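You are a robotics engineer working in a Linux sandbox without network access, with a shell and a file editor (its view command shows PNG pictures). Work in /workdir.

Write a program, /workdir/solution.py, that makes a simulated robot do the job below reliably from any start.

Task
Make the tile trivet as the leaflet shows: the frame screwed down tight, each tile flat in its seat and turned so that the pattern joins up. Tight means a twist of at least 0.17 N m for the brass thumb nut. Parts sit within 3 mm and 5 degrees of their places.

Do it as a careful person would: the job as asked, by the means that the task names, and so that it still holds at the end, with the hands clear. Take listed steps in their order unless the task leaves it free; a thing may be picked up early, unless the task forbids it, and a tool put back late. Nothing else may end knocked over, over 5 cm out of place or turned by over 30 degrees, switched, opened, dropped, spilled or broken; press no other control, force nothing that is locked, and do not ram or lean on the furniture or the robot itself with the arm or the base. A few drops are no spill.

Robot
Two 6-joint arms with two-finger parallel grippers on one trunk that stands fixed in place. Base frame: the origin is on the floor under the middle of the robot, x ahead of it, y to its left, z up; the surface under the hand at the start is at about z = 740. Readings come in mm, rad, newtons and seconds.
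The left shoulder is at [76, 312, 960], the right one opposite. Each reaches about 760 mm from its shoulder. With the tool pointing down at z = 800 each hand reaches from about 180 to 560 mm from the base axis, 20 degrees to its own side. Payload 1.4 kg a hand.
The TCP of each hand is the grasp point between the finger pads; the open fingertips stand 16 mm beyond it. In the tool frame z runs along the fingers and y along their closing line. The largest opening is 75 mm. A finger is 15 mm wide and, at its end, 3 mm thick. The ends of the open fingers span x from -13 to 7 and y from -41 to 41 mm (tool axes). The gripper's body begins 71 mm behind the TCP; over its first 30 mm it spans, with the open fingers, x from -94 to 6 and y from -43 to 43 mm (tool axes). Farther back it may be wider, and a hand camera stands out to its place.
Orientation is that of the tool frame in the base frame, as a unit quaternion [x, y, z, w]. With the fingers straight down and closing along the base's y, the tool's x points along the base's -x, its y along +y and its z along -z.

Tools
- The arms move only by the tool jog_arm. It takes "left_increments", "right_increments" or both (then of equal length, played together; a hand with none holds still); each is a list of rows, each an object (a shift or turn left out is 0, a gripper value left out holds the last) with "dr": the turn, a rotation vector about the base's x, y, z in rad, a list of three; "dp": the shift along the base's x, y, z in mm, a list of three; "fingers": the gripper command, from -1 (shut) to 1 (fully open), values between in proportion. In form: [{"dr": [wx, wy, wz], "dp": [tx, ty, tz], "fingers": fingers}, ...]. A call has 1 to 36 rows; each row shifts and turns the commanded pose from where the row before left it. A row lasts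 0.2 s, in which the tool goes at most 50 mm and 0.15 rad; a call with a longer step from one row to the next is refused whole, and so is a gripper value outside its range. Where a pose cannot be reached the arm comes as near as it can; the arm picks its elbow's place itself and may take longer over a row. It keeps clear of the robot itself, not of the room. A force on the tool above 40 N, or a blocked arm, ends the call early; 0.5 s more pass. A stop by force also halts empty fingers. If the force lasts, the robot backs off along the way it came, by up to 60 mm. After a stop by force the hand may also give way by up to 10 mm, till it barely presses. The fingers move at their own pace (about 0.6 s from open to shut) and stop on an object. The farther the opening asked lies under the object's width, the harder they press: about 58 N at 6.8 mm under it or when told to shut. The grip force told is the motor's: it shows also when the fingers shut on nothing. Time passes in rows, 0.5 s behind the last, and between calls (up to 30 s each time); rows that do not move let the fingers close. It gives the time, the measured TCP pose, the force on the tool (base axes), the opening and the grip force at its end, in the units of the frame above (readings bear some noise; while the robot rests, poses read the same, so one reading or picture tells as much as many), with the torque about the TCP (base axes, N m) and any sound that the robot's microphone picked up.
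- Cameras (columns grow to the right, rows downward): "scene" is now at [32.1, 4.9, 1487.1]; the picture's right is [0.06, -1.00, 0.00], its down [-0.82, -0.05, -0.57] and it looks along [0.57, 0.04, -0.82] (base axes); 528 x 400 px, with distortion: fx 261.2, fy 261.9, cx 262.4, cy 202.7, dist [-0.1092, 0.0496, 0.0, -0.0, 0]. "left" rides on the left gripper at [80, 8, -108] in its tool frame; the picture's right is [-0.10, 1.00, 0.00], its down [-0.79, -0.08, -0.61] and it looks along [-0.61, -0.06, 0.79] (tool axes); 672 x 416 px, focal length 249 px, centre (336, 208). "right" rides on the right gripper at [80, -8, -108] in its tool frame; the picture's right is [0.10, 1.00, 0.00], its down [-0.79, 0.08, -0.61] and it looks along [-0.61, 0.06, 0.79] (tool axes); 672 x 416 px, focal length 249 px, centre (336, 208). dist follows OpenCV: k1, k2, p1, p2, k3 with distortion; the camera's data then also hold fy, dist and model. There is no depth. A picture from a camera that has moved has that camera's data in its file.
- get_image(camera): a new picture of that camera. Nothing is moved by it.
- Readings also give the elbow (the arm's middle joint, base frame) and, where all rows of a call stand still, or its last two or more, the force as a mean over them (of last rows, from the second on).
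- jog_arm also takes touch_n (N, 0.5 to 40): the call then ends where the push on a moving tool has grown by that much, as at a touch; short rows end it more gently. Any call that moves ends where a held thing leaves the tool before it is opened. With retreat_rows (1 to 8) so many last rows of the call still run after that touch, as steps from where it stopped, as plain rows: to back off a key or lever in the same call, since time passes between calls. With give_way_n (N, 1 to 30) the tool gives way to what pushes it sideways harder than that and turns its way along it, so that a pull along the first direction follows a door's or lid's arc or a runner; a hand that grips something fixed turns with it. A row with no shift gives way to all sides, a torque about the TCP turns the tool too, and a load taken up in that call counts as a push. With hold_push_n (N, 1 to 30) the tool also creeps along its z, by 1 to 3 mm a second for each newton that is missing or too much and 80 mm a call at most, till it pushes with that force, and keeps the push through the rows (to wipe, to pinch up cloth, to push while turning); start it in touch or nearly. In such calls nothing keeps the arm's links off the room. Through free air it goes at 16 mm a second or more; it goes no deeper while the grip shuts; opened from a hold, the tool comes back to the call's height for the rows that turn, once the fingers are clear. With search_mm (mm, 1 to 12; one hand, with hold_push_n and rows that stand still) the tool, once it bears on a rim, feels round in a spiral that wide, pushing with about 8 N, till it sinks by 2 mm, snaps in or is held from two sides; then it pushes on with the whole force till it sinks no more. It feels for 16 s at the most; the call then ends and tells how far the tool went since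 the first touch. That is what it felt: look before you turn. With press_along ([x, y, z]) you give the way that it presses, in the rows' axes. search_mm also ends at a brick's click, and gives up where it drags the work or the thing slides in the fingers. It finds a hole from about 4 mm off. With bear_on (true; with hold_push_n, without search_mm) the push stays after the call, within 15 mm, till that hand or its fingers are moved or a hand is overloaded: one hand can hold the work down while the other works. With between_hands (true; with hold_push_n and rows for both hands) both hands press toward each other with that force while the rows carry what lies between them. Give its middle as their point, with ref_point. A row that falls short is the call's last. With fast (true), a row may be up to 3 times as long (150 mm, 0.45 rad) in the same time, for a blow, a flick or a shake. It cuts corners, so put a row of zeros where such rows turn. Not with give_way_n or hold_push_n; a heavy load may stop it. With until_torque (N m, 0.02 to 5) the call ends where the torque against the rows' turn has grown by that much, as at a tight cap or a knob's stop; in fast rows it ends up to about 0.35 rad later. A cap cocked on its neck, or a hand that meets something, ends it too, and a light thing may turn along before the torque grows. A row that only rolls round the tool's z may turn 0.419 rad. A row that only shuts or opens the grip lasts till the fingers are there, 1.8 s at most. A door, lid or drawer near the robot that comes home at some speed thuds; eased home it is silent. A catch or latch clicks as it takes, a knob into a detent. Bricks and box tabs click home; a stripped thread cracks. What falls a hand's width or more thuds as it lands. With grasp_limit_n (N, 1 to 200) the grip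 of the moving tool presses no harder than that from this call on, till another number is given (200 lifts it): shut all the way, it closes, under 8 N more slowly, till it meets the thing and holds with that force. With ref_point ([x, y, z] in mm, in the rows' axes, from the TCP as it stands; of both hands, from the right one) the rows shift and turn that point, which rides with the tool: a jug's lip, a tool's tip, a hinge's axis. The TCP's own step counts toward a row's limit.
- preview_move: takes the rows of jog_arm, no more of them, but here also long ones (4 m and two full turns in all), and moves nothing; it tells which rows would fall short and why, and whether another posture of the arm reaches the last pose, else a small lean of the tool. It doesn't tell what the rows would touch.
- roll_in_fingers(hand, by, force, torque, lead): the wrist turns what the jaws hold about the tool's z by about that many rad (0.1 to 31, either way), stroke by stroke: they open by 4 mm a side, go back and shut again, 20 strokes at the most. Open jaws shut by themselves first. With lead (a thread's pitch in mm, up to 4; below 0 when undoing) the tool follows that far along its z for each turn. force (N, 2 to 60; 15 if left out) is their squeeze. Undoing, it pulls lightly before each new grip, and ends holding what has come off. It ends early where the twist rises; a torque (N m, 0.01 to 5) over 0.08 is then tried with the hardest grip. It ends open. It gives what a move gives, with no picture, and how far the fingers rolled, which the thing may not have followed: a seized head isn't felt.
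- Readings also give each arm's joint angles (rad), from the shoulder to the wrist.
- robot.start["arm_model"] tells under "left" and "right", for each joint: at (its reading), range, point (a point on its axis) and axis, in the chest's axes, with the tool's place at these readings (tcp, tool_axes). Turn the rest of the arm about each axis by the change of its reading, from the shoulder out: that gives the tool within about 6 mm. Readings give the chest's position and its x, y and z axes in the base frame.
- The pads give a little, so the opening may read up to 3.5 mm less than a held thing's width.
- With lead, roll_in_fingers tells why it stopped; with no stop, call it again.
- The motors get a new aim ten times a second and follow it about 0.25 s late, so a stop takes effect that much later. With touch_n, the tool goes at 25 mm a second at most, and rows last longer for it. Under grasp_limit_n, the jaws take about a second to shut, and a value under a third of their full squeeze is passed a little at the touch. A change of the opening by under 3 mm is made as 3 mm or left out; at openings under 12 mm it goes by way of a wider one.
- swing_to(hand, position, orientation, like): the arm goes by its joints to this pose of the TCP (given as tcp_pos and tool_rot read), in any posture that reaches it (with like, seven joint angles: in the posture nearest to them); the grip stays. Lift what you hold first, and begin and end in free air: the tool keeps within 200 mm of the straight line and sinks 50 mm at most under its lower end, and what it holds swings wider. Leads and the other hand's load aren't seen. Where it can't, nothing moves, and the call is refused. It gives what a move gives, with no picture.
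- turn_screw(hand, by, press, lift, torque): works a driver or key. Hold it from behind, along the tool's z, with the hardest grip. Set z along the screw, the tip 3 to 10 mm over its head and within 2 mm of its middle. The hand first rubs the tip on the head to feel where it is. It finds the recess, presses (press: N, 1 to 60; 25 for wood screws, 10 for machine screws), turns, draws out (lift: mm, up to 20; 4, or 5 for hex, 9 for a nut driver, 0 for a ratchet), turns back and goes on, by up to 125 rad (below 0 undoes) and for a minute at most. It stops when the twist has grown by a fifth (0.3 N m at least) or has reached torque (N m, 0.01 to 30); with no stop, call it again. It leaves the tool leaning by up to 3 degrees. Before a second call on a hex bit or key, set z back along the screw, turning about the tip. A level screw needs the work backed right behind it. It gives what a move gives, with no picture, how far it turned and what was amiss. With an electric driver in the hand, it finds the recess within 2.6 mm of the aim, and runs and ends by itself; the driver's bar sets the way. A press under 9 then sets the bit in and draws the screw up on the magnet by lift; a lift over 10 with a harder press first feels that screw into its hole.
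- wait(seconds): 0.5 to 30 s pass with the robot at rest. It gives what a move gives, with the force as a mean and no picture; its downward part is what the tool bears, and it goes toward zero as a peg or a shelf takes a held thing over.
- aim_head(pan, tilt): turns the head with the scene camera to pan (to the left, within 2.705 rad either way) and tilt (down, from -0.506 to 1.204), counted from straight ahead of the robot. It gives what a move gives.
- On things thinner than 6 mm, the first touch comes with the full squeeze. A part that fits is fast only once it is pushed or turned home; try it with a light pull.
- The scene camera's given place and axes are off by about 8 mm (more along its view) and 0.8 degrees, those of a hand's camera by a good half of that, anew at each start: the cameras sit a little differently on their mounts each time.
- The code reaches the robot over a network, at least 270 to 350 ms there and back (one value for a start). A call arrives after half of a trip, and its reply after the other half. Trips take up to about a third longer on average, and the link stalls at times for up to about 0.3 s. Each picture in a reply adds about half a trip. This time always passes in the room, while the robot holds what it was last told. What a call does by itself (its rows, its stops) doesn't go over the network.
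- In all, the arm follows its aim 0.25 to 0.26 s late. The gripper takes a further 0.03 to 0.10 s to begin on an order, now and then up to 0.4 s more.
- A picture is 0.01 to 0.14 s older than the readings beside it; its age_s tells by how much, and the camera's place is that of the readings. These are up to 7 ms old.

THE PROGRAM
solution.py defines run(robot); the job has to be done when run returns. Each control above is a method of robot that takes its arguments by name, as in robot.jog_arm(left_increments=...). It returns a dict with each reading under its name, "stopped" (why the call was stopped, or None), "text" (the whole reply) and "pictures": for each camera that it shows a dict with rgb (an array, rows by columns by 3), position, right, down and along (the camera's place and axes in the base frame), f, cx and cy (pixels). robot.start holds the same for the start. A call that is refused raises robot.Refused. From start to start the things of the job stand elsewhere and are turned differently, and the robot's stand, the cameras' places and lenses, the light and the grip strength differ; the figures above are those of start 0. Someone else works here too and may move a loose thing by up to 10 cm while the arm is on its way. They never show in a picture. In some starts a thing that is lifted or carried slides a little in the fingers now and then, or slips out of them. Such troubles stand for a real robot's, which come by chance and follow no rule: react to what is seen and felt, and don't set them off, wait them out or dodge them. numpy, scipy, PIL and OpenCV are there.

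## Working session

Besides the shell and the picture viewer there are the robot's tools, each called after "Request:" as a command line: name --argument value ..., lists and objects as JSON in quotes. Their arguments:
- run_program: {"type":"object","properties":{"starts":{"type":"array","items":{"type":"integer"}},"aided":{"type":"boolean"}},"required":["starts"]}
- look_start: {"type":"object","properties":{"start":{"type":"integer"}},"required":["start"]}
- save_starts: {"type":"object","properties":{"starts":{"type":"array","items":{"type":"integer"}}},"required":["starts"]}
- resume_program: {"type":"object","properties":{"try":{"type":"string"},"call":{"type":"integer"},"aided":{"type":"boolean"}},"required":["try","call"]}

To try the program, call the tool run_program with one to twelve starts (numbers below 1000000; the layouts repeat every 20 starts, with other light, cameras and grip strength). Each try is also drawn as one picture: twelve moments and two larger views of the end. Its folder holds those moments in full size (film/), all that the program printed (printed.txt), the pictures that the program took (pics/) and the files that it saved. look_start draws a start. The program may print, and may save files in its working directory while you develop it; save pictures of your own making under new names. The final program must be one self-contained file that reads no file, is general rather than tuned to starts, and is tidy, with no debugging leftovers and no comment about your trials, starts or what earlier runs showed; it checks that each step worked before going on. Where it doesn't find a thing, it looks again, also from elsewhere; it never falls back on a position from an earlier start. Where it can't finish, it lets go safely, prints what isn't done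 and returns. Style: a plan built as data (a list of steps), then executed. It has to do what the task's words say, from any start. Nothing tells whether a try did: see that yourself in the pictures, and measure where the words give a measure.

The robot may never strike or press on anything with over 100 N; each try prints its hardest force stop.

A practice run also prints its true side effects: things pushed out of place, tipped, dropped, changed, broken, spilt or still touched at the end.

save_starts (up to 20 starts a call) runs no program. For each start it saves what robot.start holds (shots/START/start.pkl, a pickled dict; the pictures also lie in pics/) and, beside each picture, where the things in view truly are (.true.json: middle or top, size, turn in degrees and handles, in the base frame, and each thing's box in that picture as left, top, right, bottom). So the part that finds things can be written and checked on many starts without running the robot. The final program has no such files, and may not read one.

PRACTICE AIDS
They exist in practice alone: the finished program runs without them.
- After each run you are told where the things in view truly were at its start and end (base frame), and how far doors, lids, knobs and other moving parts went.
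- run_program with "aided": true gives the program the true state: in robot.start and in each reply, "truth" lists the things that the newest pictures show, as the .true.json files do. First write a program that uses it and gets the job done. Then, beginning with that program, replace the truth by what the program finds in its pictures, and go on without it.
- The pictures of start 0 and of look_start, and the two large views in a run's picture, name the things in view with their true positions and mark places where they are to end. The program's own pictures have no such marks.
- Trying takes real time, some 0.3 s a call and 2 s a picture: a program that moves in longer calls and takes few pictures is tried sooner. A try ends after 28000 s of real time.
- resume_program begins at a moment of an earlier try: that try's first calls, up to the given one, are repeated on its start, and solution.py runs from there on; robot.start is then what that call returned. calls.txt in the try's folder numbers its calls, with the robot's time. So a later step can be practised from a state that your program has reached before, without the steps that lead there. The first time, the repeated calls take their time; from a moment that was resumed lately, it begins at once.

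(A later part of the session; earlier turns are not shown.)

```bash
cd /workdir && ls && wc -l src/*.py && cat src/a_base.py src/b_arm.py
```

```text
build.py
bun.pkl
bun.py
bun2.py
bun3.py
bunlib.py
cal1.pkl
calF.pkl
calib.py
cmp.py
devlib.py
e1.py
e2.py
e3.py
ed.py
ex1.py
ex2.py
ex3.py
ex4.py
ex5.py
exlib.py
hdr.py
id.py
ins.py
kfit.py
kin.py
kin0.py
lag.py
mm.py
mock
mock.py
models0.py
mont.py
mv.py
nutcal.py
nutd.pkl
o1.txt
o2.txt
off.py
ov.py
pics
runs
shots
solution.py
src
src_bak5
src_bak6
start0
t.py
t2.py
t3.py
t4.py
t5.py
t6.py
t7.py
tr.py
v
walls.py
zoom.py
zz.py
    88 src/a_base.py
   271 src/b_arm.py
   375 src/c_render.py
   123 src/d_models.py
    66 src/e_spot.py
   122 src/f_hand.py
   227 src/g_route.py
    33 src/h_plan.py
   316 src/i_eyes.py
   494 src/j_work.py
    50 src/k_run.py
  2165 total
"""Builds the tile trivet: rails, thumb nuts and tiles, each guided by the hand cameras."""
import collections
import contextlib
import functools
import itertools
from dataclasses import dataclass, field

import cv2
import numpy as np
from numpy.lib.stride_tricks import sliding_window_view
from scipy.optimize import least_squares
from scipy.spatial import ConvexHull
from scipy.spatial.transform import Rotation

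# ---------------------------------------------------------------- poses (4 x 4, mm)

DEG = np.pi / 180


def pose(p=(0, 0, 0), R=None):
    T = np.eye(4)
    T[:3, 3] = p
    if R is not None:
        T[:3, :3] = R
    return T


def shift(x=0.0, y=0.0, z=0.0):
    return pose((x, y, z))


def turn(x=0.0, y=0.0, z=0.0):
    return pose(R=cv2.Rodrigues(np.array([x, y, z], float))[0])


def inv(T):
    return pose(-T[:3, :3].T @ T[:3, 3], T[:3, :3].T)


def apply(T, points):
    return np.asarray(points, float) @ T[:3, :3].T + T[:3, 3]


def rotvec(R):
    return Rotation.from_matrix(R[:3, :3]).as_rotvec()


def gap(A, B):
    """Shift and turn that take pose B to pose A, in the axes that both are given in."""
    return np.r_[A[:3, 3] - B[:3, 3], rotvec(A[:3, :3] @ B[:3, :3].T)]


def moved(T, d):
    """The inverse of gap: T shifted by d[:3] and turned about its own origin by d[3:]."""
    return pose(T[:3, 3] + d[:3], turn(*d[3:])[:3, :3] @ T[:3, :3])


def blend(A, B, t):
    return moved(A, gap(B, A) * t)


def swung(axis, angle, T):
    """T turned about the z axis of another pose."""
    return axis @ turn(z=angle) @ inv(axis) @ T


def eased(start, end, step):
    """Values that lead from start to end by about step, and by less at both ends."""
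    count = int(abs(end - start) / step) + 2
    steps = np.r_[0.4, np.ones(count - 1), 0.4]
    return start + (end - start) * np.cumsum(steps) / steps.sum()


def yaw_of(T):
    return np.arctan2(T[1, 0] - T[0, 1], T[0, 0] + T[1, 1])


def tilt_of(T):
    return np.arccos(np.clip(T[2, 2], -1, 1))


def wrap(a, period=2 * np.pi):
    return (a + period / 2) % period - period / 2


def norm(v):
    return float(np.linalg.norm(v))


# ---------------------------------------------------------------- arm geometry
# Joints: base yaw, shoulder, elbow, wrist pitch, wrist side, roll.

SIDE = {"left": 1.0, "right": -1.0}
UPPER_ARM, FOREARM, ELBOW_BEND = 264.0, float(np.hypot(245, 60)), float(np.arctan2(60, 245))
WRIST, HAND, TCP_OFFSET, SHOULDER_OFFSET = 74.05, 166.3, 44.0, 20.0
JOINT_LOW = np.array([-2.5, -1.5, 0.40, -1.53, -1.53, -2.05])
JOINT_HIGH = np.array([2.5, 2.05, 3.05, 1.53, 1.53, 2.05])
FINGERS_DOWN = turn(y=np.pi)
TIP = np.array([6.0, 0.0, 16.0])  # the corner of the fingertips that is lowest when the hand leans outward
FULL_OPENING = 75.0


def base_of(name):
    return np.array([60.0, 300.0 * SIDE[name], 960.0])


def forward(name, q):
    fore, lean = q[1] + q[2] - ELBOW_BEND, np.pi - q[1] - q[2] - q[3]
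    out = SHOULDER_OFFSET + UPPER_ARM * np.sin(q[1]) + FOREARM * np.sin(fore) + WRIST * np.sin(lean)
    up = UPPER_ARM * np.cos(q[1]) + FOREARM * np.cos(fore) - WRIST * np.cos(lean)
    R = (turn(z=q[0]) @ turn(y=-lean) @ turn(x=q[4]) @ FINGERS_DOWN @ turn(z=q[5]))[:3, :3]
    return pose(base_of(name) + [out * np.cos(q[0]), out * np.sin(q[0]), up] + R @ [TCP_OFFSET, 0, HAND], R)


def inverse(name, T, least_elbow=ELBOW_BEND):
    """Joint angles for a tool pose; where that is too far away, the arm points at it with the elbow at its least."""
    wrist = T[:3, 3] - T[:3, :3] @ [TCP_OFFSET, 0, HAND] - base_of(name)
    yaw = np.arctan2(wrist[1], wrist[0])
    local = turn(z=-yaw) @ T
    side, lean = np.arcsin(np.clip(local[1, 2], -1, 1)), np.arctan2(local[0, 2], -local[2, 2])
    roll = yaw_of((turn(y=-lean) @ turn(x=side) @ FINGERS_DOWN).T @ pose(R=local[:3, :3]))
    out = np.hypot(wrist[0], wrist[1]) - SHOULDER_OFFSET - WRIST * np.sin(lean)
    up = wrist[2] + WRIST * np.cos(lean)
    bend = np.arccos(np.clip((out ** 2 + up ** 2 - UPPER_ARM ** 2 - FOREARM ** 2) / (2 * UPPER_ARM * FOREARM), -1, 1))
    bend = max(bend, least_elbow - ELBOW_BEND)
    shoulder = np.arctan2(out, up) - np.arctan2(FOREARM * np.sin(bend), UPPER_ARM + FOREARM * np.cos(bend))
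    elbow = bend + ELBOW_BEND
    return np.array([yaw, shoulder, elbow, np.pi - lean - shoulder - elbow, side, roll])


def joint_margin(q):
    return float(min((q - JOINT_LOW).min(), (JOINT_HIGH - q).min()))


def jacobian(pose_of, q):
    T = pose_of(q)
    return np.column_stack([gap(pose_of(q + 1e-5 * axis), T) / 1e-5 for axis in np.eye(6)])


def hand_pose(tip, azimuth, lean):
    """The tool pose with the fingertips' corner at tip, the fingers leaning toward the azimuth."""
    return pose(tip) @ turn(z=azimuth) @ turn(y=-lean) @ FINGERS_DOWN @ pose(-TIP)


def bearing(name, point):
    d = np.asarray(point)[:2] - base_of(name)[:2]
    return np.arctan2(d[1], d[0])


def gravity_load(q):
    """The weight's moment on shoulder and elbow, as a share of that of the outstretched arm."""
    fore = np.sin(q[1] + q[2] - ELBOW_BEND)
    return np.array([0.55 * np.sin(q[1]) + 0.45 * np.sin(fore), fore])


# ---------------------------------------------------------------- moving a soft arm with friction

FRICTION = np.array([[7, 10, 14, 22, 19, 13], [7, 13, 19, 22, 19, 13]]) * 1e-3  # rad trailed, going up and down
LOAD_FRICTION = np.outer([28e-3, 36e-3], np.eye(6)[1])  # added at the shoulder under the full weight
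RUNNING_FRICTION = np.array([3, 2, 2, 5, 6, 6]) * 1e-3  # added in long moves
BREAKAWAY = np.array([2.2, 1.45, 1.7, 1.6, 1.3, 1.45])  # the least pulse that moves a joint, over its friction
PULSE_GAIN = np.array([0.45, 0.7, 0.9, 0.5, 0.3, 0.38])  # how far it moves for what the pulse has beyond that
SCATTER = np.array([1.5, 3.5, 6.0, 2.5, 1.3, 1.3]) * 1e-3  # how exactly it makes a small step
LONGEST_PULSE = 0.016
STIFFNESS = np.array([80.0, 80.0, 80.0, 10.0, 10.0, 10.0]) * 1e3  # N mm / rad
SHOULDER = np.eye(6)[1]
SUBSETS = [np.array(s) for s in itertools.product((False, True), repeat=6) if any(s)]


class Trouble(Exception):
    """A step did not work out; the plan may try it again."""


class Lost(Trouble):
    """A part is not where it was believed to be."""


class Stopped(Trouble):
    """A move ended early."""


class Arm:
    """One arm: its readings, its calibration, and moves that allow for the joints' friction."""

    def __init__(self, robot, name):
        self.robot, self.name = robot, name
        self.calibration = np.zeros(11)  # joint zeros, sag of shoulder and elbow, shift of the base
        self.boost = np.zeros((2, 6))  # what pulses have lacked lately, going up and down
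        self.read(robot.start)
        self.command = self.q.copy()

    def read(self, reply):
        s = SIDE[self.name]
        a = np.array(reply[self.name + "_joint angles"])
        q = np.array([-s * a[0], a[1], a[3], a[4], s * (a[5] - np.pi / 2), -s * a[6]])
        told = pose(reply[self.name + "_tcp_pos"], Rotation.from_quat(reply[self.name + "_tool_rot"]).as_matrix())
        weight = 1 / np.array([0.1, 0.1, 0.1, 1e-3, 1e-3, 1e-3])
        J = jacobian(lambda j: forward(self.name, j), q) * weight[:, None]
        self.q = q + np.linalg.solve(J.T @ J + np.eye(6) / 1e-3 ** 2, J.T @ (gap(told, forward(self.name, q)) * weight))
        self.opening = reply[self.name + "_opening"]
        self.reply = reply

    def true_pose(self, q, calibration=None):
        c = self.calibration if calibration is None else calibration
        return pose(c[8:]) @ forward(self.name, q + self.joint_errors(q, c))

    @staticmethod
    def joint_errors(q, c):
        return c[:6] + np.r_[0, c[6:8] * gravity_load(q), 0, 0, 0]

    @property
    def tool(self):
        return self.true_pose(self.q)

    def joints_for(self, T):
        q = inverse(self.name, pose(-self.calibration[8:]) @ T, JOINT_LOW[2] + self.calibration[2] + self.calibration[7])
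        return q - self.joint_errors(q - self.calibration[:6], self.calibration)

    def margin(self, T):
        """How far (rad) the joints stay from their ends, with the command that holds them there."""
        true_bend = inverse(self.name, pose(-self.calibration[8:]) @ T)[2]
        return min(joint_margin(self.joints_for(T)) - 0.03, true_bend - JOINT_LOW[2])

    def lead(self, q, direction):
        """How far the command has to run ahead of joints that move in these directions."""
        width = FRICTION + LOAD_FRICTION * abs(gravity_load(q)[0])
        return direction * np.where(direction > 0, width[0], width[1])

    def send(self, commands, fingers=None, **options):
        """Plays joint commands as rows; fingers maps the index of a command to an opening."""
        rows, last = [], self.command
        for index, command in enumerate(commands):
            command = np.clip(command, JOINT_LOW, JOINT_HIGH)
            whole = gap(forward(self.name, command), forward(self.name, last))
            count = int(max(norm(whole[:3]) / 45, norm(whole[3:]) / 0.14)) + 1
            poses = [forward(self.name, q) for q in np.linspace(last, command, count + 1)]
            steps = [gap(b, a) for a, b in zip(poses, poses[1:])]
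            new = [{"dp": d[:3].tolist(), "dr": d[3:].tolist()} for d in steps]
            if fingers and index in fingers:
                new[0]["fingers"] = float(np.clip(2 * fingers[index] / FULL_OPENING - 1, -1, 1))
            rows += new
            last = command
        self.command = last
        for first in range(0, len(rows), 36):
            self.read(self.robot.jog_arm(**{self.name + "_increments": rows[first:first + 36]}, **options))
            if self.reply["stopped"]:
                self.command = self.q.copy()
                raise Stopped(f"the {self.name} arm was {self.reply['stopped']}")

    def take_command(self):
        """Sets the commanded pose anew, a little above where the hand is: stops and fixed things shift it."""
        self.command = self.q.copy()
        for lift in (10, 30, 0):
            q = inverse(self.name, shift(z=lift) @ forward(self.name, self.q), JOINT_LOW[2] + 0.05)
            q = np.clip(q, JOINT_LOW + 0.05, JOINT_HIGH - 0.05)
            T = forward(self.name, q)
            try:
                self.read(self.robot.swing_to(hand=self.name, position=T[:3, 3].tolist(),
                                              orientation=Rotation.from_matrix(T[:3, :3]).as_quat().tolist()))
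            except self.robot.Refused:
                continue
            self.command = q
            return

    def leading(self, path, start):
        """Commands that make the joints follow the path from start on."""
        steps = np.diff([start] + list(path), axis=0)
        running = RUNNING_FRICTION * np.clip(np.abs(steps).sum(0) / 0.12, 0, 1)
        directions = np.clip(steps / 1.5e-3, -1, 1)
        return [q + self.lead(q, direction) + running * direction for q, direction in zip(path, directions)]

    def line(self, start, goal, step=40.0, spin=0.13):
        """Joint waypoints along a straight line of the tool, slower toward its end."""
        whole = gap(goal, start)
        count = max(norm(whole[:3]) / step, norm(whole[3:]) / spin, 1e-3)
        ease = [count - left for left in (0.75, 0.2) if left < count]
        marks = (list(np.linspace(0, ease[0], int(np.ceil(ease[0])) + 1)[1:-1]) if ease else []) + ease + [count]
        return [self.joints_for(blend(start, goal, mark / count)) for mark in marks]

    def follow(self, path, opening=None, opening_at=0):
        """Runs along joint waypoints and leaves the command where it holds the joints still."""
        commands = self.leading(path, self.q)
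        self.boost *= 0.8
        self.send(commands + [commands[-1]] * 2 + [path[-1]], None if opening is None else {opening_at: opening})

    def nudge(self, change):
        """A small step of some joints while the others stay stuck: a short pulse that just frees them."""
        start, direction = self.q, np.sign(change)
        if np.abs(change).max() > LONGEST_PULSE:
            return self.follow([start + change])
        ways = np.array([direction > 0, direction < 0])
        pulse = BREAKAWAY * self.lead(start, direction) + 0.85 * change / PULSE_GAIN + direction * (self.boost * ways).sum(0)
        self.send([start + pulse, start + change])
        short = (start + 0.85 * change - self.q) * direction
        self.boost = np.clip(self.boost + ways * np.clip(0.5 * short / PULSE_GAIN, -4e-3, 4e-3), -8e-3, 14e-3)

    def fall(self, part):
        """How something in the hand moves for each mm that the shoulder alone lifts it."""
        way = gap(self.true_pose(self.q + 1e-4 * SHOULDER) @ part, self.tool @ part)
        return way / way[2]

    def sink(self, depth):
        """Lowers the hand with the shoulder alone: how far is not exact, but the way is."""
        self.follow([self.q + SHOULDER * depth / norm(self.tool[:2, 3] - base_of(self.name)[:2])])

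    def wiggle(self, press, sway, turns=2):
        """Bears down with so many newtons and sways the wrist in a circle, so that a part finds its way."""
        start, out = self.q, norm(self.tool[:2, 3] - base_of(self.name)[:2])
        down = self.lead(start, SHOULDER) + SHOULDER * press * out / STIFFNESS[1]
        width = self.lead(start, np.ones(6)) * 1.25 + sway / np.array([np.inf, np.inf, np.inf, 240, 170, 250])
        angles = np.arange(8 * turns) * np.pi / 4
        rounds = [start + down + width * [0, 0, 0, np.cos(a), np.sin(a), np.sin(1.5 * a)] for a in angles]
        self.send(rounds + [start + down] * 2 + [start])
        self.send([self.q])

    def twist(self, axis, start, first, last, **options):
        """Turns a gripped thing about an axis, bearing down a little; the angles count from the start pose."""
        path = [self.joints_for(shift(z=-min(2, 3 * abs(a))) @ swung(axis, a, start)) for a in eased(first, last, 0.125)]
        commands = self.leading(path, self.q)
        self.send(commands + [commands[-1]] * 2, **options)
        return self.reply[self.name + "_wrist_torque"][2]

    def best_step(self, goal, part, weight):
        """The joint step expected to leave the least weighted error of a point that the hand carries."""
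        error = weight @ gap(goal @ part, self.tool @ part)
        J = weight @ jacobian(lambda q: self.true_pose(q) @ part, self.q)
        noise = (J ** 2).sum(0) * SCATTER ** 2
        best = (error @ error, np.zeros(6))
        for used in SUBSETS:
            A = J[:, used]
            step = np.linalg.solve(A.T @ A + np.eye(used.sum()) * 0.03 / 0.03 ** 2, A.T @ error)
            cost = norm(error - A @ step) ** 2 + noise[used].sum()
            if cost < best[0]:
                best = (cost, np.zeros(6))
                best[1][used] = step
        return best[1]

    def miss(self, goal, part, weight):
        return float(np.abs(weight @ gap(goal @ part, self.tool @ part)).max())

    def settle(self, goal, weight, part=pose(TIP), tries=5):
        """Brings the tool to the goal, going by the readings, till the weighted error is under one."""
        for _ in range(tries):
            if self.miss(goal, part, weight) < 1:
                return True
            step = self.best_step(goal, part, weight)
            if not step.any():
                break
            self.nudge(step)
        return self.miss(goal, part, weight) < 1

    def set_fingers(self, opening, rows=3, **options):
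        self.send([self.command] * rows, {0: opening}, **options)


def tolerance(frame, mm, degrees):
    """Weights for errors, from what is allowed along and about the axes of a frame."""
    return np.diag(1 / np.r_[mm, np.array(degrees) * DEG]) @ np.kron(np.eye(2), frame[:3, :3].T)
```

```bash
cd /workdir && cat src/c_render.py
```

```text
# ---------------------------------------------------------------- drawing models and fitting them to pictures

MAT, WOOD = (150, 155, 165), (170, 145, 115)


@dataclass
class Face:
    points: np.ndarray
    normal: np.ndarray
    colour: np.ndarray
    texture: np.ndarray = None


def hull_faces(points, colour, side_shade=0.55, top=None, texture=None):
    """The faces of the convex body round the points; the upward one may have its own look."""
    points = np.asarray(points, float)
    planes, faces = [], []
    for plane in ConvexHull(points).equations:
        if any(norm(plane - other) < 1e-4 for other in planes):
            continue
        planes.append(plane)
        n = plane[:3]
        ring = points[np.abs(points @ n + plane[3]) < 1e-4]
        d = ring - ring.mean(0)
        ring = ring[np.argsort(np.arctan2(d @ np.cross(n, d[0]), d @ d[0]))]
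        shade = side_shade + (1 - side_shade) * max(n[2], 0)
        is_top = n[2] > 0.999
        look = np.array(top if is_top and top is not None else colour, np.float32) * shade
        faces.append(Face(ring, n, look, texture if is_top else None))
    return faces


def box(xs, ys, zs, colour, **look):
    return hull_faces(list(itertools.product(xs, ys, zs)), colour, **look)


def circle(x, y, z, radius, count=16):
    a = np.arange(count) * 2 * np.pi / count
    return np.c_[x + radius * np.cos(a), y + radius * np.sin(a), np.full(count, z)]


def lathe(x, y, profile, colour, count=16, **look):
    return hull_faces(np.vstack([circle(x, y, z, r, count) for r, z in profile]), colour, **look)


def placed(T, faces):
    """The faces of a model, carried into another frame."""
    return [Face(apply(T, f.points), T[:3, :3] @ f.normal, f.colour,
                 None if f.texture is None else (f.texture[0], T @ f.texture[1])) for f in faces]


@dataclass
class View:
    """A picture without lens distortion; camera is where the readings put it."""
    rgb: np.ndarray
    K: np.ndarray
    camera: np.ndarray
    clear: np.ndarray

    def project(self, points):
        p = np.asarray(points) @ self.K.T
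        return p[..., :2] / np.maximum(p[..., 2:], 1e-3)

    def rays(self, pixels):
        pixels = np.asarray(pixels, float)
        return np.concatenate([pixels, np.ones(pixels.shape[:-1] + (1,))], -1) @ np.linalg.inv(self.K).T

    def crop(self, left, top, right, bottom, scale=1):
        """A part of the picture, made smaller by a whole factor."""
        h, w = self.clear.shape
        left, top = int(np.clip(left, 0, w - 8 * scale)), int(np.clip(top, 0, h - 8 * scale))
        cols = max(8, (int(min(right, w)) - left) // scale)
        rows = max(8, (int(min(bottom, h)) - top) // scale)
        part = np.s_[top:top + rows * scale, left:left + cols * scale]
        K = rescaled(self.K - [[0, 0, left], [0, 0, top], [0, 0, 0]], 1 / scale)
        rgb = cv2.resize(self.rgb[part], (cols, rows), interpolation=cv2.INTER_AREA)
        clear = cv2.resize(self.clear[part].astype(np.float32), (cols, rows), interpolation=cv2.INTER_AREA)
        return View(rgb, K, self.camera, clear > 0.99)


def rescaled(K, factor):
    return np.array([[factor, 0, (factor - 1) / 2], [0, factor, (factor - 1) / 2], [0, 0, 1]]) @ K


def make_view(picture):
    K = np.array([[picture["f"], 0, picture["cx"]], [0, picture.get("fy", picture["f"]), picture["cy"]], [0, 0, 1]])
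    rgb = np.asarray(picture["rgb"], np.float32)
    if picture.get("dist") is not None:
        rgb = cv2.undistort(rgb, K, np.asarray(picture["dist"], float))
    axes = np.column_stack([picture["right"], picture["down"], picture["along"]])
    camera = pose(picture["position"], Rotation.from_matrix(axes).as_matrix())
    return View(rgb, K, camera, np.ones(rgb.shape[:2], bool))


def clip_near(points, near=12.0):
    if points[:, 2].min() >= near:
        return points
    kept = []
    for a, b in zip(points, np.roll(points, -1, 0)):
        if a[2] >= near:
            kept.append(a)
        if (a[2] >= near) != (b[2] >= near):
            kept.append(a + (b - a) * (near - a[2]) / (b[2] - a[2]))
    return np.array(kept).reshape(-1, 3)


def render(view, bodies, fine, background):
    """Draws (pose in the camera's frame, faces) pairs.

    Gives the picture, and at fine times its size the inverse depth and the index of the body.
    """
    h, w = view.clear.shape
    K = rescaled(view.K, fine)
    K_inv = np.linalg.inv(K)
    size = np.array([w * fine, h * fine])
    nearness = np.zeros(size[::-1], np.float32)
    label = np.zeros(size[::-1], np.int16)
    colours, owners, textured = [np.float32(background)], [-1], []
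    for index, (T, faces) in enumerate(bodies):
        R, t = T[:3, :3], T[:3, 3]
        eye = -R.T @ t
        for face in faces:
            offset = face.normal @ (face.points[0] - eye)
            if offset > -0.05:
                continue
            points = clip_near(face.points @ R.T + t)
            if len(points) < 3:
                continue
            pixels = points @ K[:2].T / points[:, 2:]
            low = np.maximum(np.floor(pixels.min(0)), 0).astype(int)
            high = np.minimum(np.ceil(pixels.max(0)) + 1, size).astype(int)
            if (high <= low).any():
                continue
            part = np.s_[low[1]:high[1], low[0]:high[0]]
            u = np.arange(low[0], high[0], dtype=np.float32)
            v = np.arange(low[1], high[1], dtype=np.float32)[:, None]
            inside = convex_mask(pixels, u, v)
            a, b, c = np.float32(R @ face.normal @ K_inv / offset)
            near = a * u + (b * v + c)
            inside &= near > nearness[part]
            np.copyto(nearness[part], near, where=inside)
            np.copyto(label[part], len(colours), where=inside)
            if face.texture is not None:
                textured.append((len(colours), part, low, face.texture[0], T @ face.texture[1]))
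            colours.append(face.colour)
            owners.append(index)
    image = np.take(np.array(colours).clip(0, 255).astype(np.uint8), label, axis=0)
    for number, part, low, bitmap, T in textured:
        H = (K - [[0, 0, low[0]], [0, 0, low[1]], [0, 0, 0]]) @ T[:3, [0, 1, 3]]
        inside = label[part] == number
        drawn = cv2.warpPerspective(bitmap, H, inside.shape[::-1], borderMode=cv2.BORDER_REPLICATE)
        np.copyto(image[part], drawn, where=inside[..., None])
    image = cv2.resize(image, (w, h), interpolation=cv2.INTER_AREA).astype(np.float32)
    return image, nearness, np.take(np.array(owners, np.int8), label)


def convex_mask(corners, u, v):
    """Which pixels of the grid (u across, v down) lie in the convex polygon."""
    step = np.concatenate([corners[1:], corners[:1]]) - corners
    dv = np.where(np.abs(step[:, 1]) < 1e-9, 1e-9, step[:, 1])
    t = (v - corners[:, 1]) / dv
    crossing = corners[:, 0] + t * step[:, 0]
    hit = (t >= 0) & (t <= 1)
    first = np.where(hit, crossing, np.inf).min(1, keepdims=True).astype(np.float32)
    last = np.where(hit, crossing, -np.inf).max(1, keepdims=True).astype(np.float32)
    return (u >= first) & (u <= last)


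OPPONENT = np.float32([[0.33, 0.33, 0.33], [0.6, 0, -0.6], [-0.4, 0.8, -0.4]])


def opponent(rgb, blur):
    return cv2.GaussianBlur(cv2.transform(rgb, OPPONENT), (0, 0), blur)


def profiles(image, centres, normals, reach):
    """Slope of the colour along each normal, in steps of half a pixel."""
    steps = np.arange(-2 * reach - 1, 2 * reach + 2) * 0.5
    grid = (centres[:, None] + steps[:, None] * normals[:, None]).astype(np.float32)
    values = cv2.remap(image, grid, None, cv2.INTER_CUBIC, borderMode=cv2.BORDER_REPLICATE)
    return values[:, 2:] - values[:, :-2]


def edge_samples(drawn, spacing):
    """Points on the edges of a drawn picture, with the edges' normals."""
    gx = cv2.Sobel(drawn, cv2.CV_32F, 1, 0, scale=0.125)
    gy = cv2.Sobel(drawn, cv2.CV_32F, 0, 1, scale=0.125)
    ones = np.ones((1, 3), np.float32)
    xx, xy, yy = (cv2.transform(m, ones) for m in (gx * gx, gx * gy, gy * gy))
    energy = xx + yy
    h, w = (np.array(energy.shape) // spacing) * spacing
    cells = energy[:h, :w].reshape(h // spacing, spacing, w // spacing, spacing).swapaxes(1, 2)
    cells = cells.reshape(h // spacing, w // spacing, -1)
    row, col = np.nonzero(cells.max(2) > 16)
    best = cells[row, col].argmax(1)
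    v, u = row * spacing + best // spacing, col * spacing + best % spacing
    crest = energy[v, u] > 0.6 * cv2.dilate(energy, np.ones((3, 3)))[v, u]
    xx, xy, yy = (cv2.GaussianBlur(m, (0, 0), 1.2)[v, u] for m in (xx, xy, yy))
    straight = np.hypot(xx - yy, 2 * xy) > 0.6 * (xx + yy)
    angle = 0.5 * np.arctan2(2 * xy, xx - yy)
    keep = crest & straight
    return np.c_[u, v][keep].astype(float), np.c_[np.cos(angle), np.sin(angle)][keep]


def look_up(image, pixels):
    h, w = image.shape[:2]
    index = np.rint(pixels).astype(int)
    return image[np.clip(index[..., 1], 0, h - 1), np.clip(index[..., 0], 0, w - 1)]


def match_profiles(drawn, seen, centres, normals, outline, reach, half=3):
    """For each edge point the three best shifts along its normal, and how well they match.

    On the outline, where the ground's colour isn't known, a step to any colour counts nearly as much.
    """
    window = np.exp(-0.5 * (np.arange(-2 * half, 2 * half + 1) * 0.5 / (0.6 * half)) ** 2).astype(np.float32)
    model = profiles(drawn, centres, normals, half)
    real = profiles(seen, centres, normals, half + reach)
    weighted = model * window[:, None]
    slides = sliding_window_view(real, len(window), axis=1)
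    dot = np.einsum("nkcs,nsc->nk", slides, weighted)
    shape = np.einsum("nsc,nc->ns", weighted, model[:, 2 * half]) / (np.linalg.norm(model[:, 2 * half], axis=1)[:, None] + 1e-6)
    dot = np.maximum(dot, 0.87 * outline[:, None] * np.linalg.norm(np.einsum("nkcs,ns->nkc", slides, shape), axis=2))
    power = sliding_window_view((real ** 2).sum(2), len(window), axis=1) @ window
    own = (model * weighted).sum((1, 2))[:, None]
    score = dot / np.sqrt(own * (power + 0.02 * own + 8))
    before, at, after = score[:, :-2], score[:, 1:-1], score[:, 2:]
    peaks = np.where((at >= before) & (at > after), at, 0)
    order = np.argsort(-peaks, axis=1)[:, :3]
    before, at, after, peaks = (np.take_along_axis(m, order, 1) for m in (before, at, after, peaks))
    between = 0.5 * (before - after) / np.minimum(before - 2 * at + after, -1e-6)
    return (order + 1 + np.clip(between, -0.5, 0.5)) * 0.5 - reach, np.maximum(peaks, 0)


@dataclass
class Edges:
    """Edge points of a model (camera frame) and where the picture shows such edges."""
    pixels: np.ndarray
    normals: np.ndarray
    points: np.ndarray
    shifts: np.ndarray
    scores: np.ndarray


def find_edges(view, T, faces, others, reach, fine, background, spacing, lowest):
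    drawn, nearness, owner = render(view, [(T, faces)] + list(others), fine, background)
    drawn = opponent(drawn, 0.9)
    pixels, normals = edge_samples(drawn, spacing)
    sides = (pixels[:, None] + np.array([-1.5, 0, 1.5])[:, None] * normals[:, None] + 0.5) * fine - 0.5
    near = look_up(nearness, sides)
    front = near.argmax(1)[:, None]
    owners = look_up(owner, sides)
    mine = np.take_along_axis(owners, front, 1)[:, 0] == 0
    clear = cv2.erode(view.clear.astype(np.uint8), np.ones((5, 5)), borderValue=0)
    points = view.rays(pixels) / np.maximum(near.max(1), 1e-6)[:, None]
    keep = mine & (look_up(clear, pixels) > 0) & (apply(inv(T), points)[:, 2] > lowest)
    if keep.sum() < 8:
        return None
    pixels, normals, points = pixels[keep], normals[keep], points[keep]
    shifts, scores = match_profiles(drawn, opponent(view.rgb, 0.6), pixels, normals, owners[keep].any(1), reach)
    scores = scores * (look_up(clear, pixels[:, None] + shifts[..., None] * normals[:, None]) > 0)
    return Edges(pixels, normals, points, shifts, scores)


def edge_jacobian(view, points, normals, origin):
    """Pixels along each normal for a shift of the body and a turn about its origin."""
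    z = points[:, 2:]
    g = normals * [view.K[0, 0], view.K[1, 1]]
    g = np.c_[g, -(g * points[:, :2] / z).sum(1)] / z
    return np.c_[g, np.cross(points - origin, g)]


@dataclass
class Fit:
    """A pose in the camera's frame, its covariance, and the share of edge points that agree."""
    T: np.ndarray
    cov: np.ndarray
    agree: float = 0.0
    count: int = 0
    points: np.ndarray = None
    hits: np.ndarray = None

    def spread(self, point=(0, 0, 0)):
        """Standard deviation (mm) of a point of the body, in its worst direction."""
        J = np.c_[np.eye(3), np.cross(self.T[:3, :3] @ np.asarray(point, float), np.eye(3))]
        return float(np.sqrt(np.linalg.eigvalsh(J @ self.cov @ J.T)[-1]))


def solve_edges(view, edges, T, expected, prior, reach):
    """The pose that agrees with most matched edges; prior is the information about expected."""
    local = apply(inv(T), edges.points)
    quality = edges.scores ** 4
    trust = min(1.0, (30 / len(local)) ** 0.5) / 0.45 ** 2
    for width in np.geomspace(max(reach * 0.6, 0.8), 0.6, 10):
        points = apply(T, local)
        slid = ((view.project(points) - edges.pixels) * edges.normals).sum(1)
        error = edges.shifts - slid[:, None]
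        weight = quality * np.exp(-0.5 * (error / width) ** 2)
        weight /= weight.sum(1, keepdims=True) + 0.15
        J = edge_jacobian(view, points, edges.normals, T[:3, 3])
        scale = trust * (0.6 / width) ** 2
        information = scale * (J.T * weight.sum(1)) @ J + prior
        pull = scale * J.T @ (weight * error).sum(1) + prior @ gap(expected, T)
        T = moved(T, np.linalg.solve(information, pull))
    hits = ((np.abs(error) < 1.0) & (edges.scores > 0.6)).any(1)
    return Fit(T, np.linalg.inv(information), float(hits.mean()), len(hits), local, hits)


def extent(view, T, faces, margin):
    points = apply(T, np.vstack([f.points for f in faces]))
    if points[:, 2].min() < 12:
        return 0, 0, view.clear.shape[1], view.clear.shape[0]
    pixels = view.project(points)
    return (*(pixels.min(0) - margin), *(pixels.max(0) + margin))


def loose_prior(mm, degrees):
    return np.diag(1 / np.r_[np.full(3, mm), np.full(3, degrees * DEG)] ** 2)


def fit(view, T, faces, prior, passes, others=(), fixed_to_it=(), background=MAT, expected=None, lowest=-np.inf):
    """Moves a model (pose T in the camera's frame) till its edges lie on the picture's.

    Each pass gives the factor by which the picture is made smaller and the reach in its pixels.
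    At full size, edges below the model's height lowest are left out: shadows pass for them too easily.
    """
    expected = T if expected is None else expected
    result = Fit(T, np.linalg.inv(prior))
    for number, (scale, reach) in enumerate(passes):
        part = view.crop(*extent(view, result.T, faces, (reach + 6) * scale), scale)
        fine = 3 if number == len(passes) - 1 else 2
        spacing = 3 if part.clear.size > 6000 else 2
        carried = result.T @ inv(T)
        around = list(others) + [(carried @ place, shape) for place, shape in fixed_to_it]
        edges = find_edges(part, result.T, faces, around, reach, fine, background, spacing, lowest if scale == 1 else -np.inf)
        if edges is None:
            return Fit(T, np.linalg.inv(prior))
        result = solve_edges(part, edges, result.T, expected, prior, reach)
    return result


def features(rgb, clear):
    """Colour edges of like strength whatever the light."""
    image = opponent(np.log(rgb + 25), 0.8) * np.float32([0.6, 1, 1])
    g = np.dstack([cv2.Sobel(image, cv2.CV_32F, 1, 0, scale=0.125), cv2.Sobel(image, cv2.CV_32F, 0, 1, scale=0.125)])
    g /= np.sqrt((g ** 2).sum(2, keepdims=True) + 0.03 ** 2)
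    return g * cv2.erode(clear.astype(np.uint8), np.ones((3, 3)))[..., None]


def correlate(image, template):
    return sum(cv2.matchTemplate(np.ascontiguousarray(image[..., c:c + 3]), np.ascontiguousarray(template[..., c:c + 3]),
                                 cv2.TM_CCORR) for c in (0, 3))


def search(view, T, faces, reach, scale, spins=(0,), background=MAT):
    """Swings a model about the camera to where, within reach pixels, it looks most like the picture."""
    part = view.crop(*extent(view, T, faces, reach + 4 * scale), scale)
    pad = reach // scale
    seen = np.pad(features(part.rgb, part.clear), ((pad, pad), (pad, pad), (0, 0)))
    best = (-1, T)
    for spin in spins:
        trial = T @ turn(z=spin)
        drawn, _, owner = render(part, [(trial, faces)], 2, background)
        if owner.max() < 0:
            continue
        template = features(drawn, np.ones_like(part.clear))
        score = correlate(seen, template) / ((template ** 2).sum() + 1e-6)
        v, u = np.unravel_index(score.argmax(), score.shape)
        if score[v, u] > best[0]:
            centre = np.argwhere(owner == 0).mean(0)[::-1] / 2
            a, b = (r / norm(r) for r in part.rays([centre, centre + [u - pad, v - pad]]))
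            best = (score[v, u], turn(*np.cross(a, b)) @ trial)
    return best[1]
```

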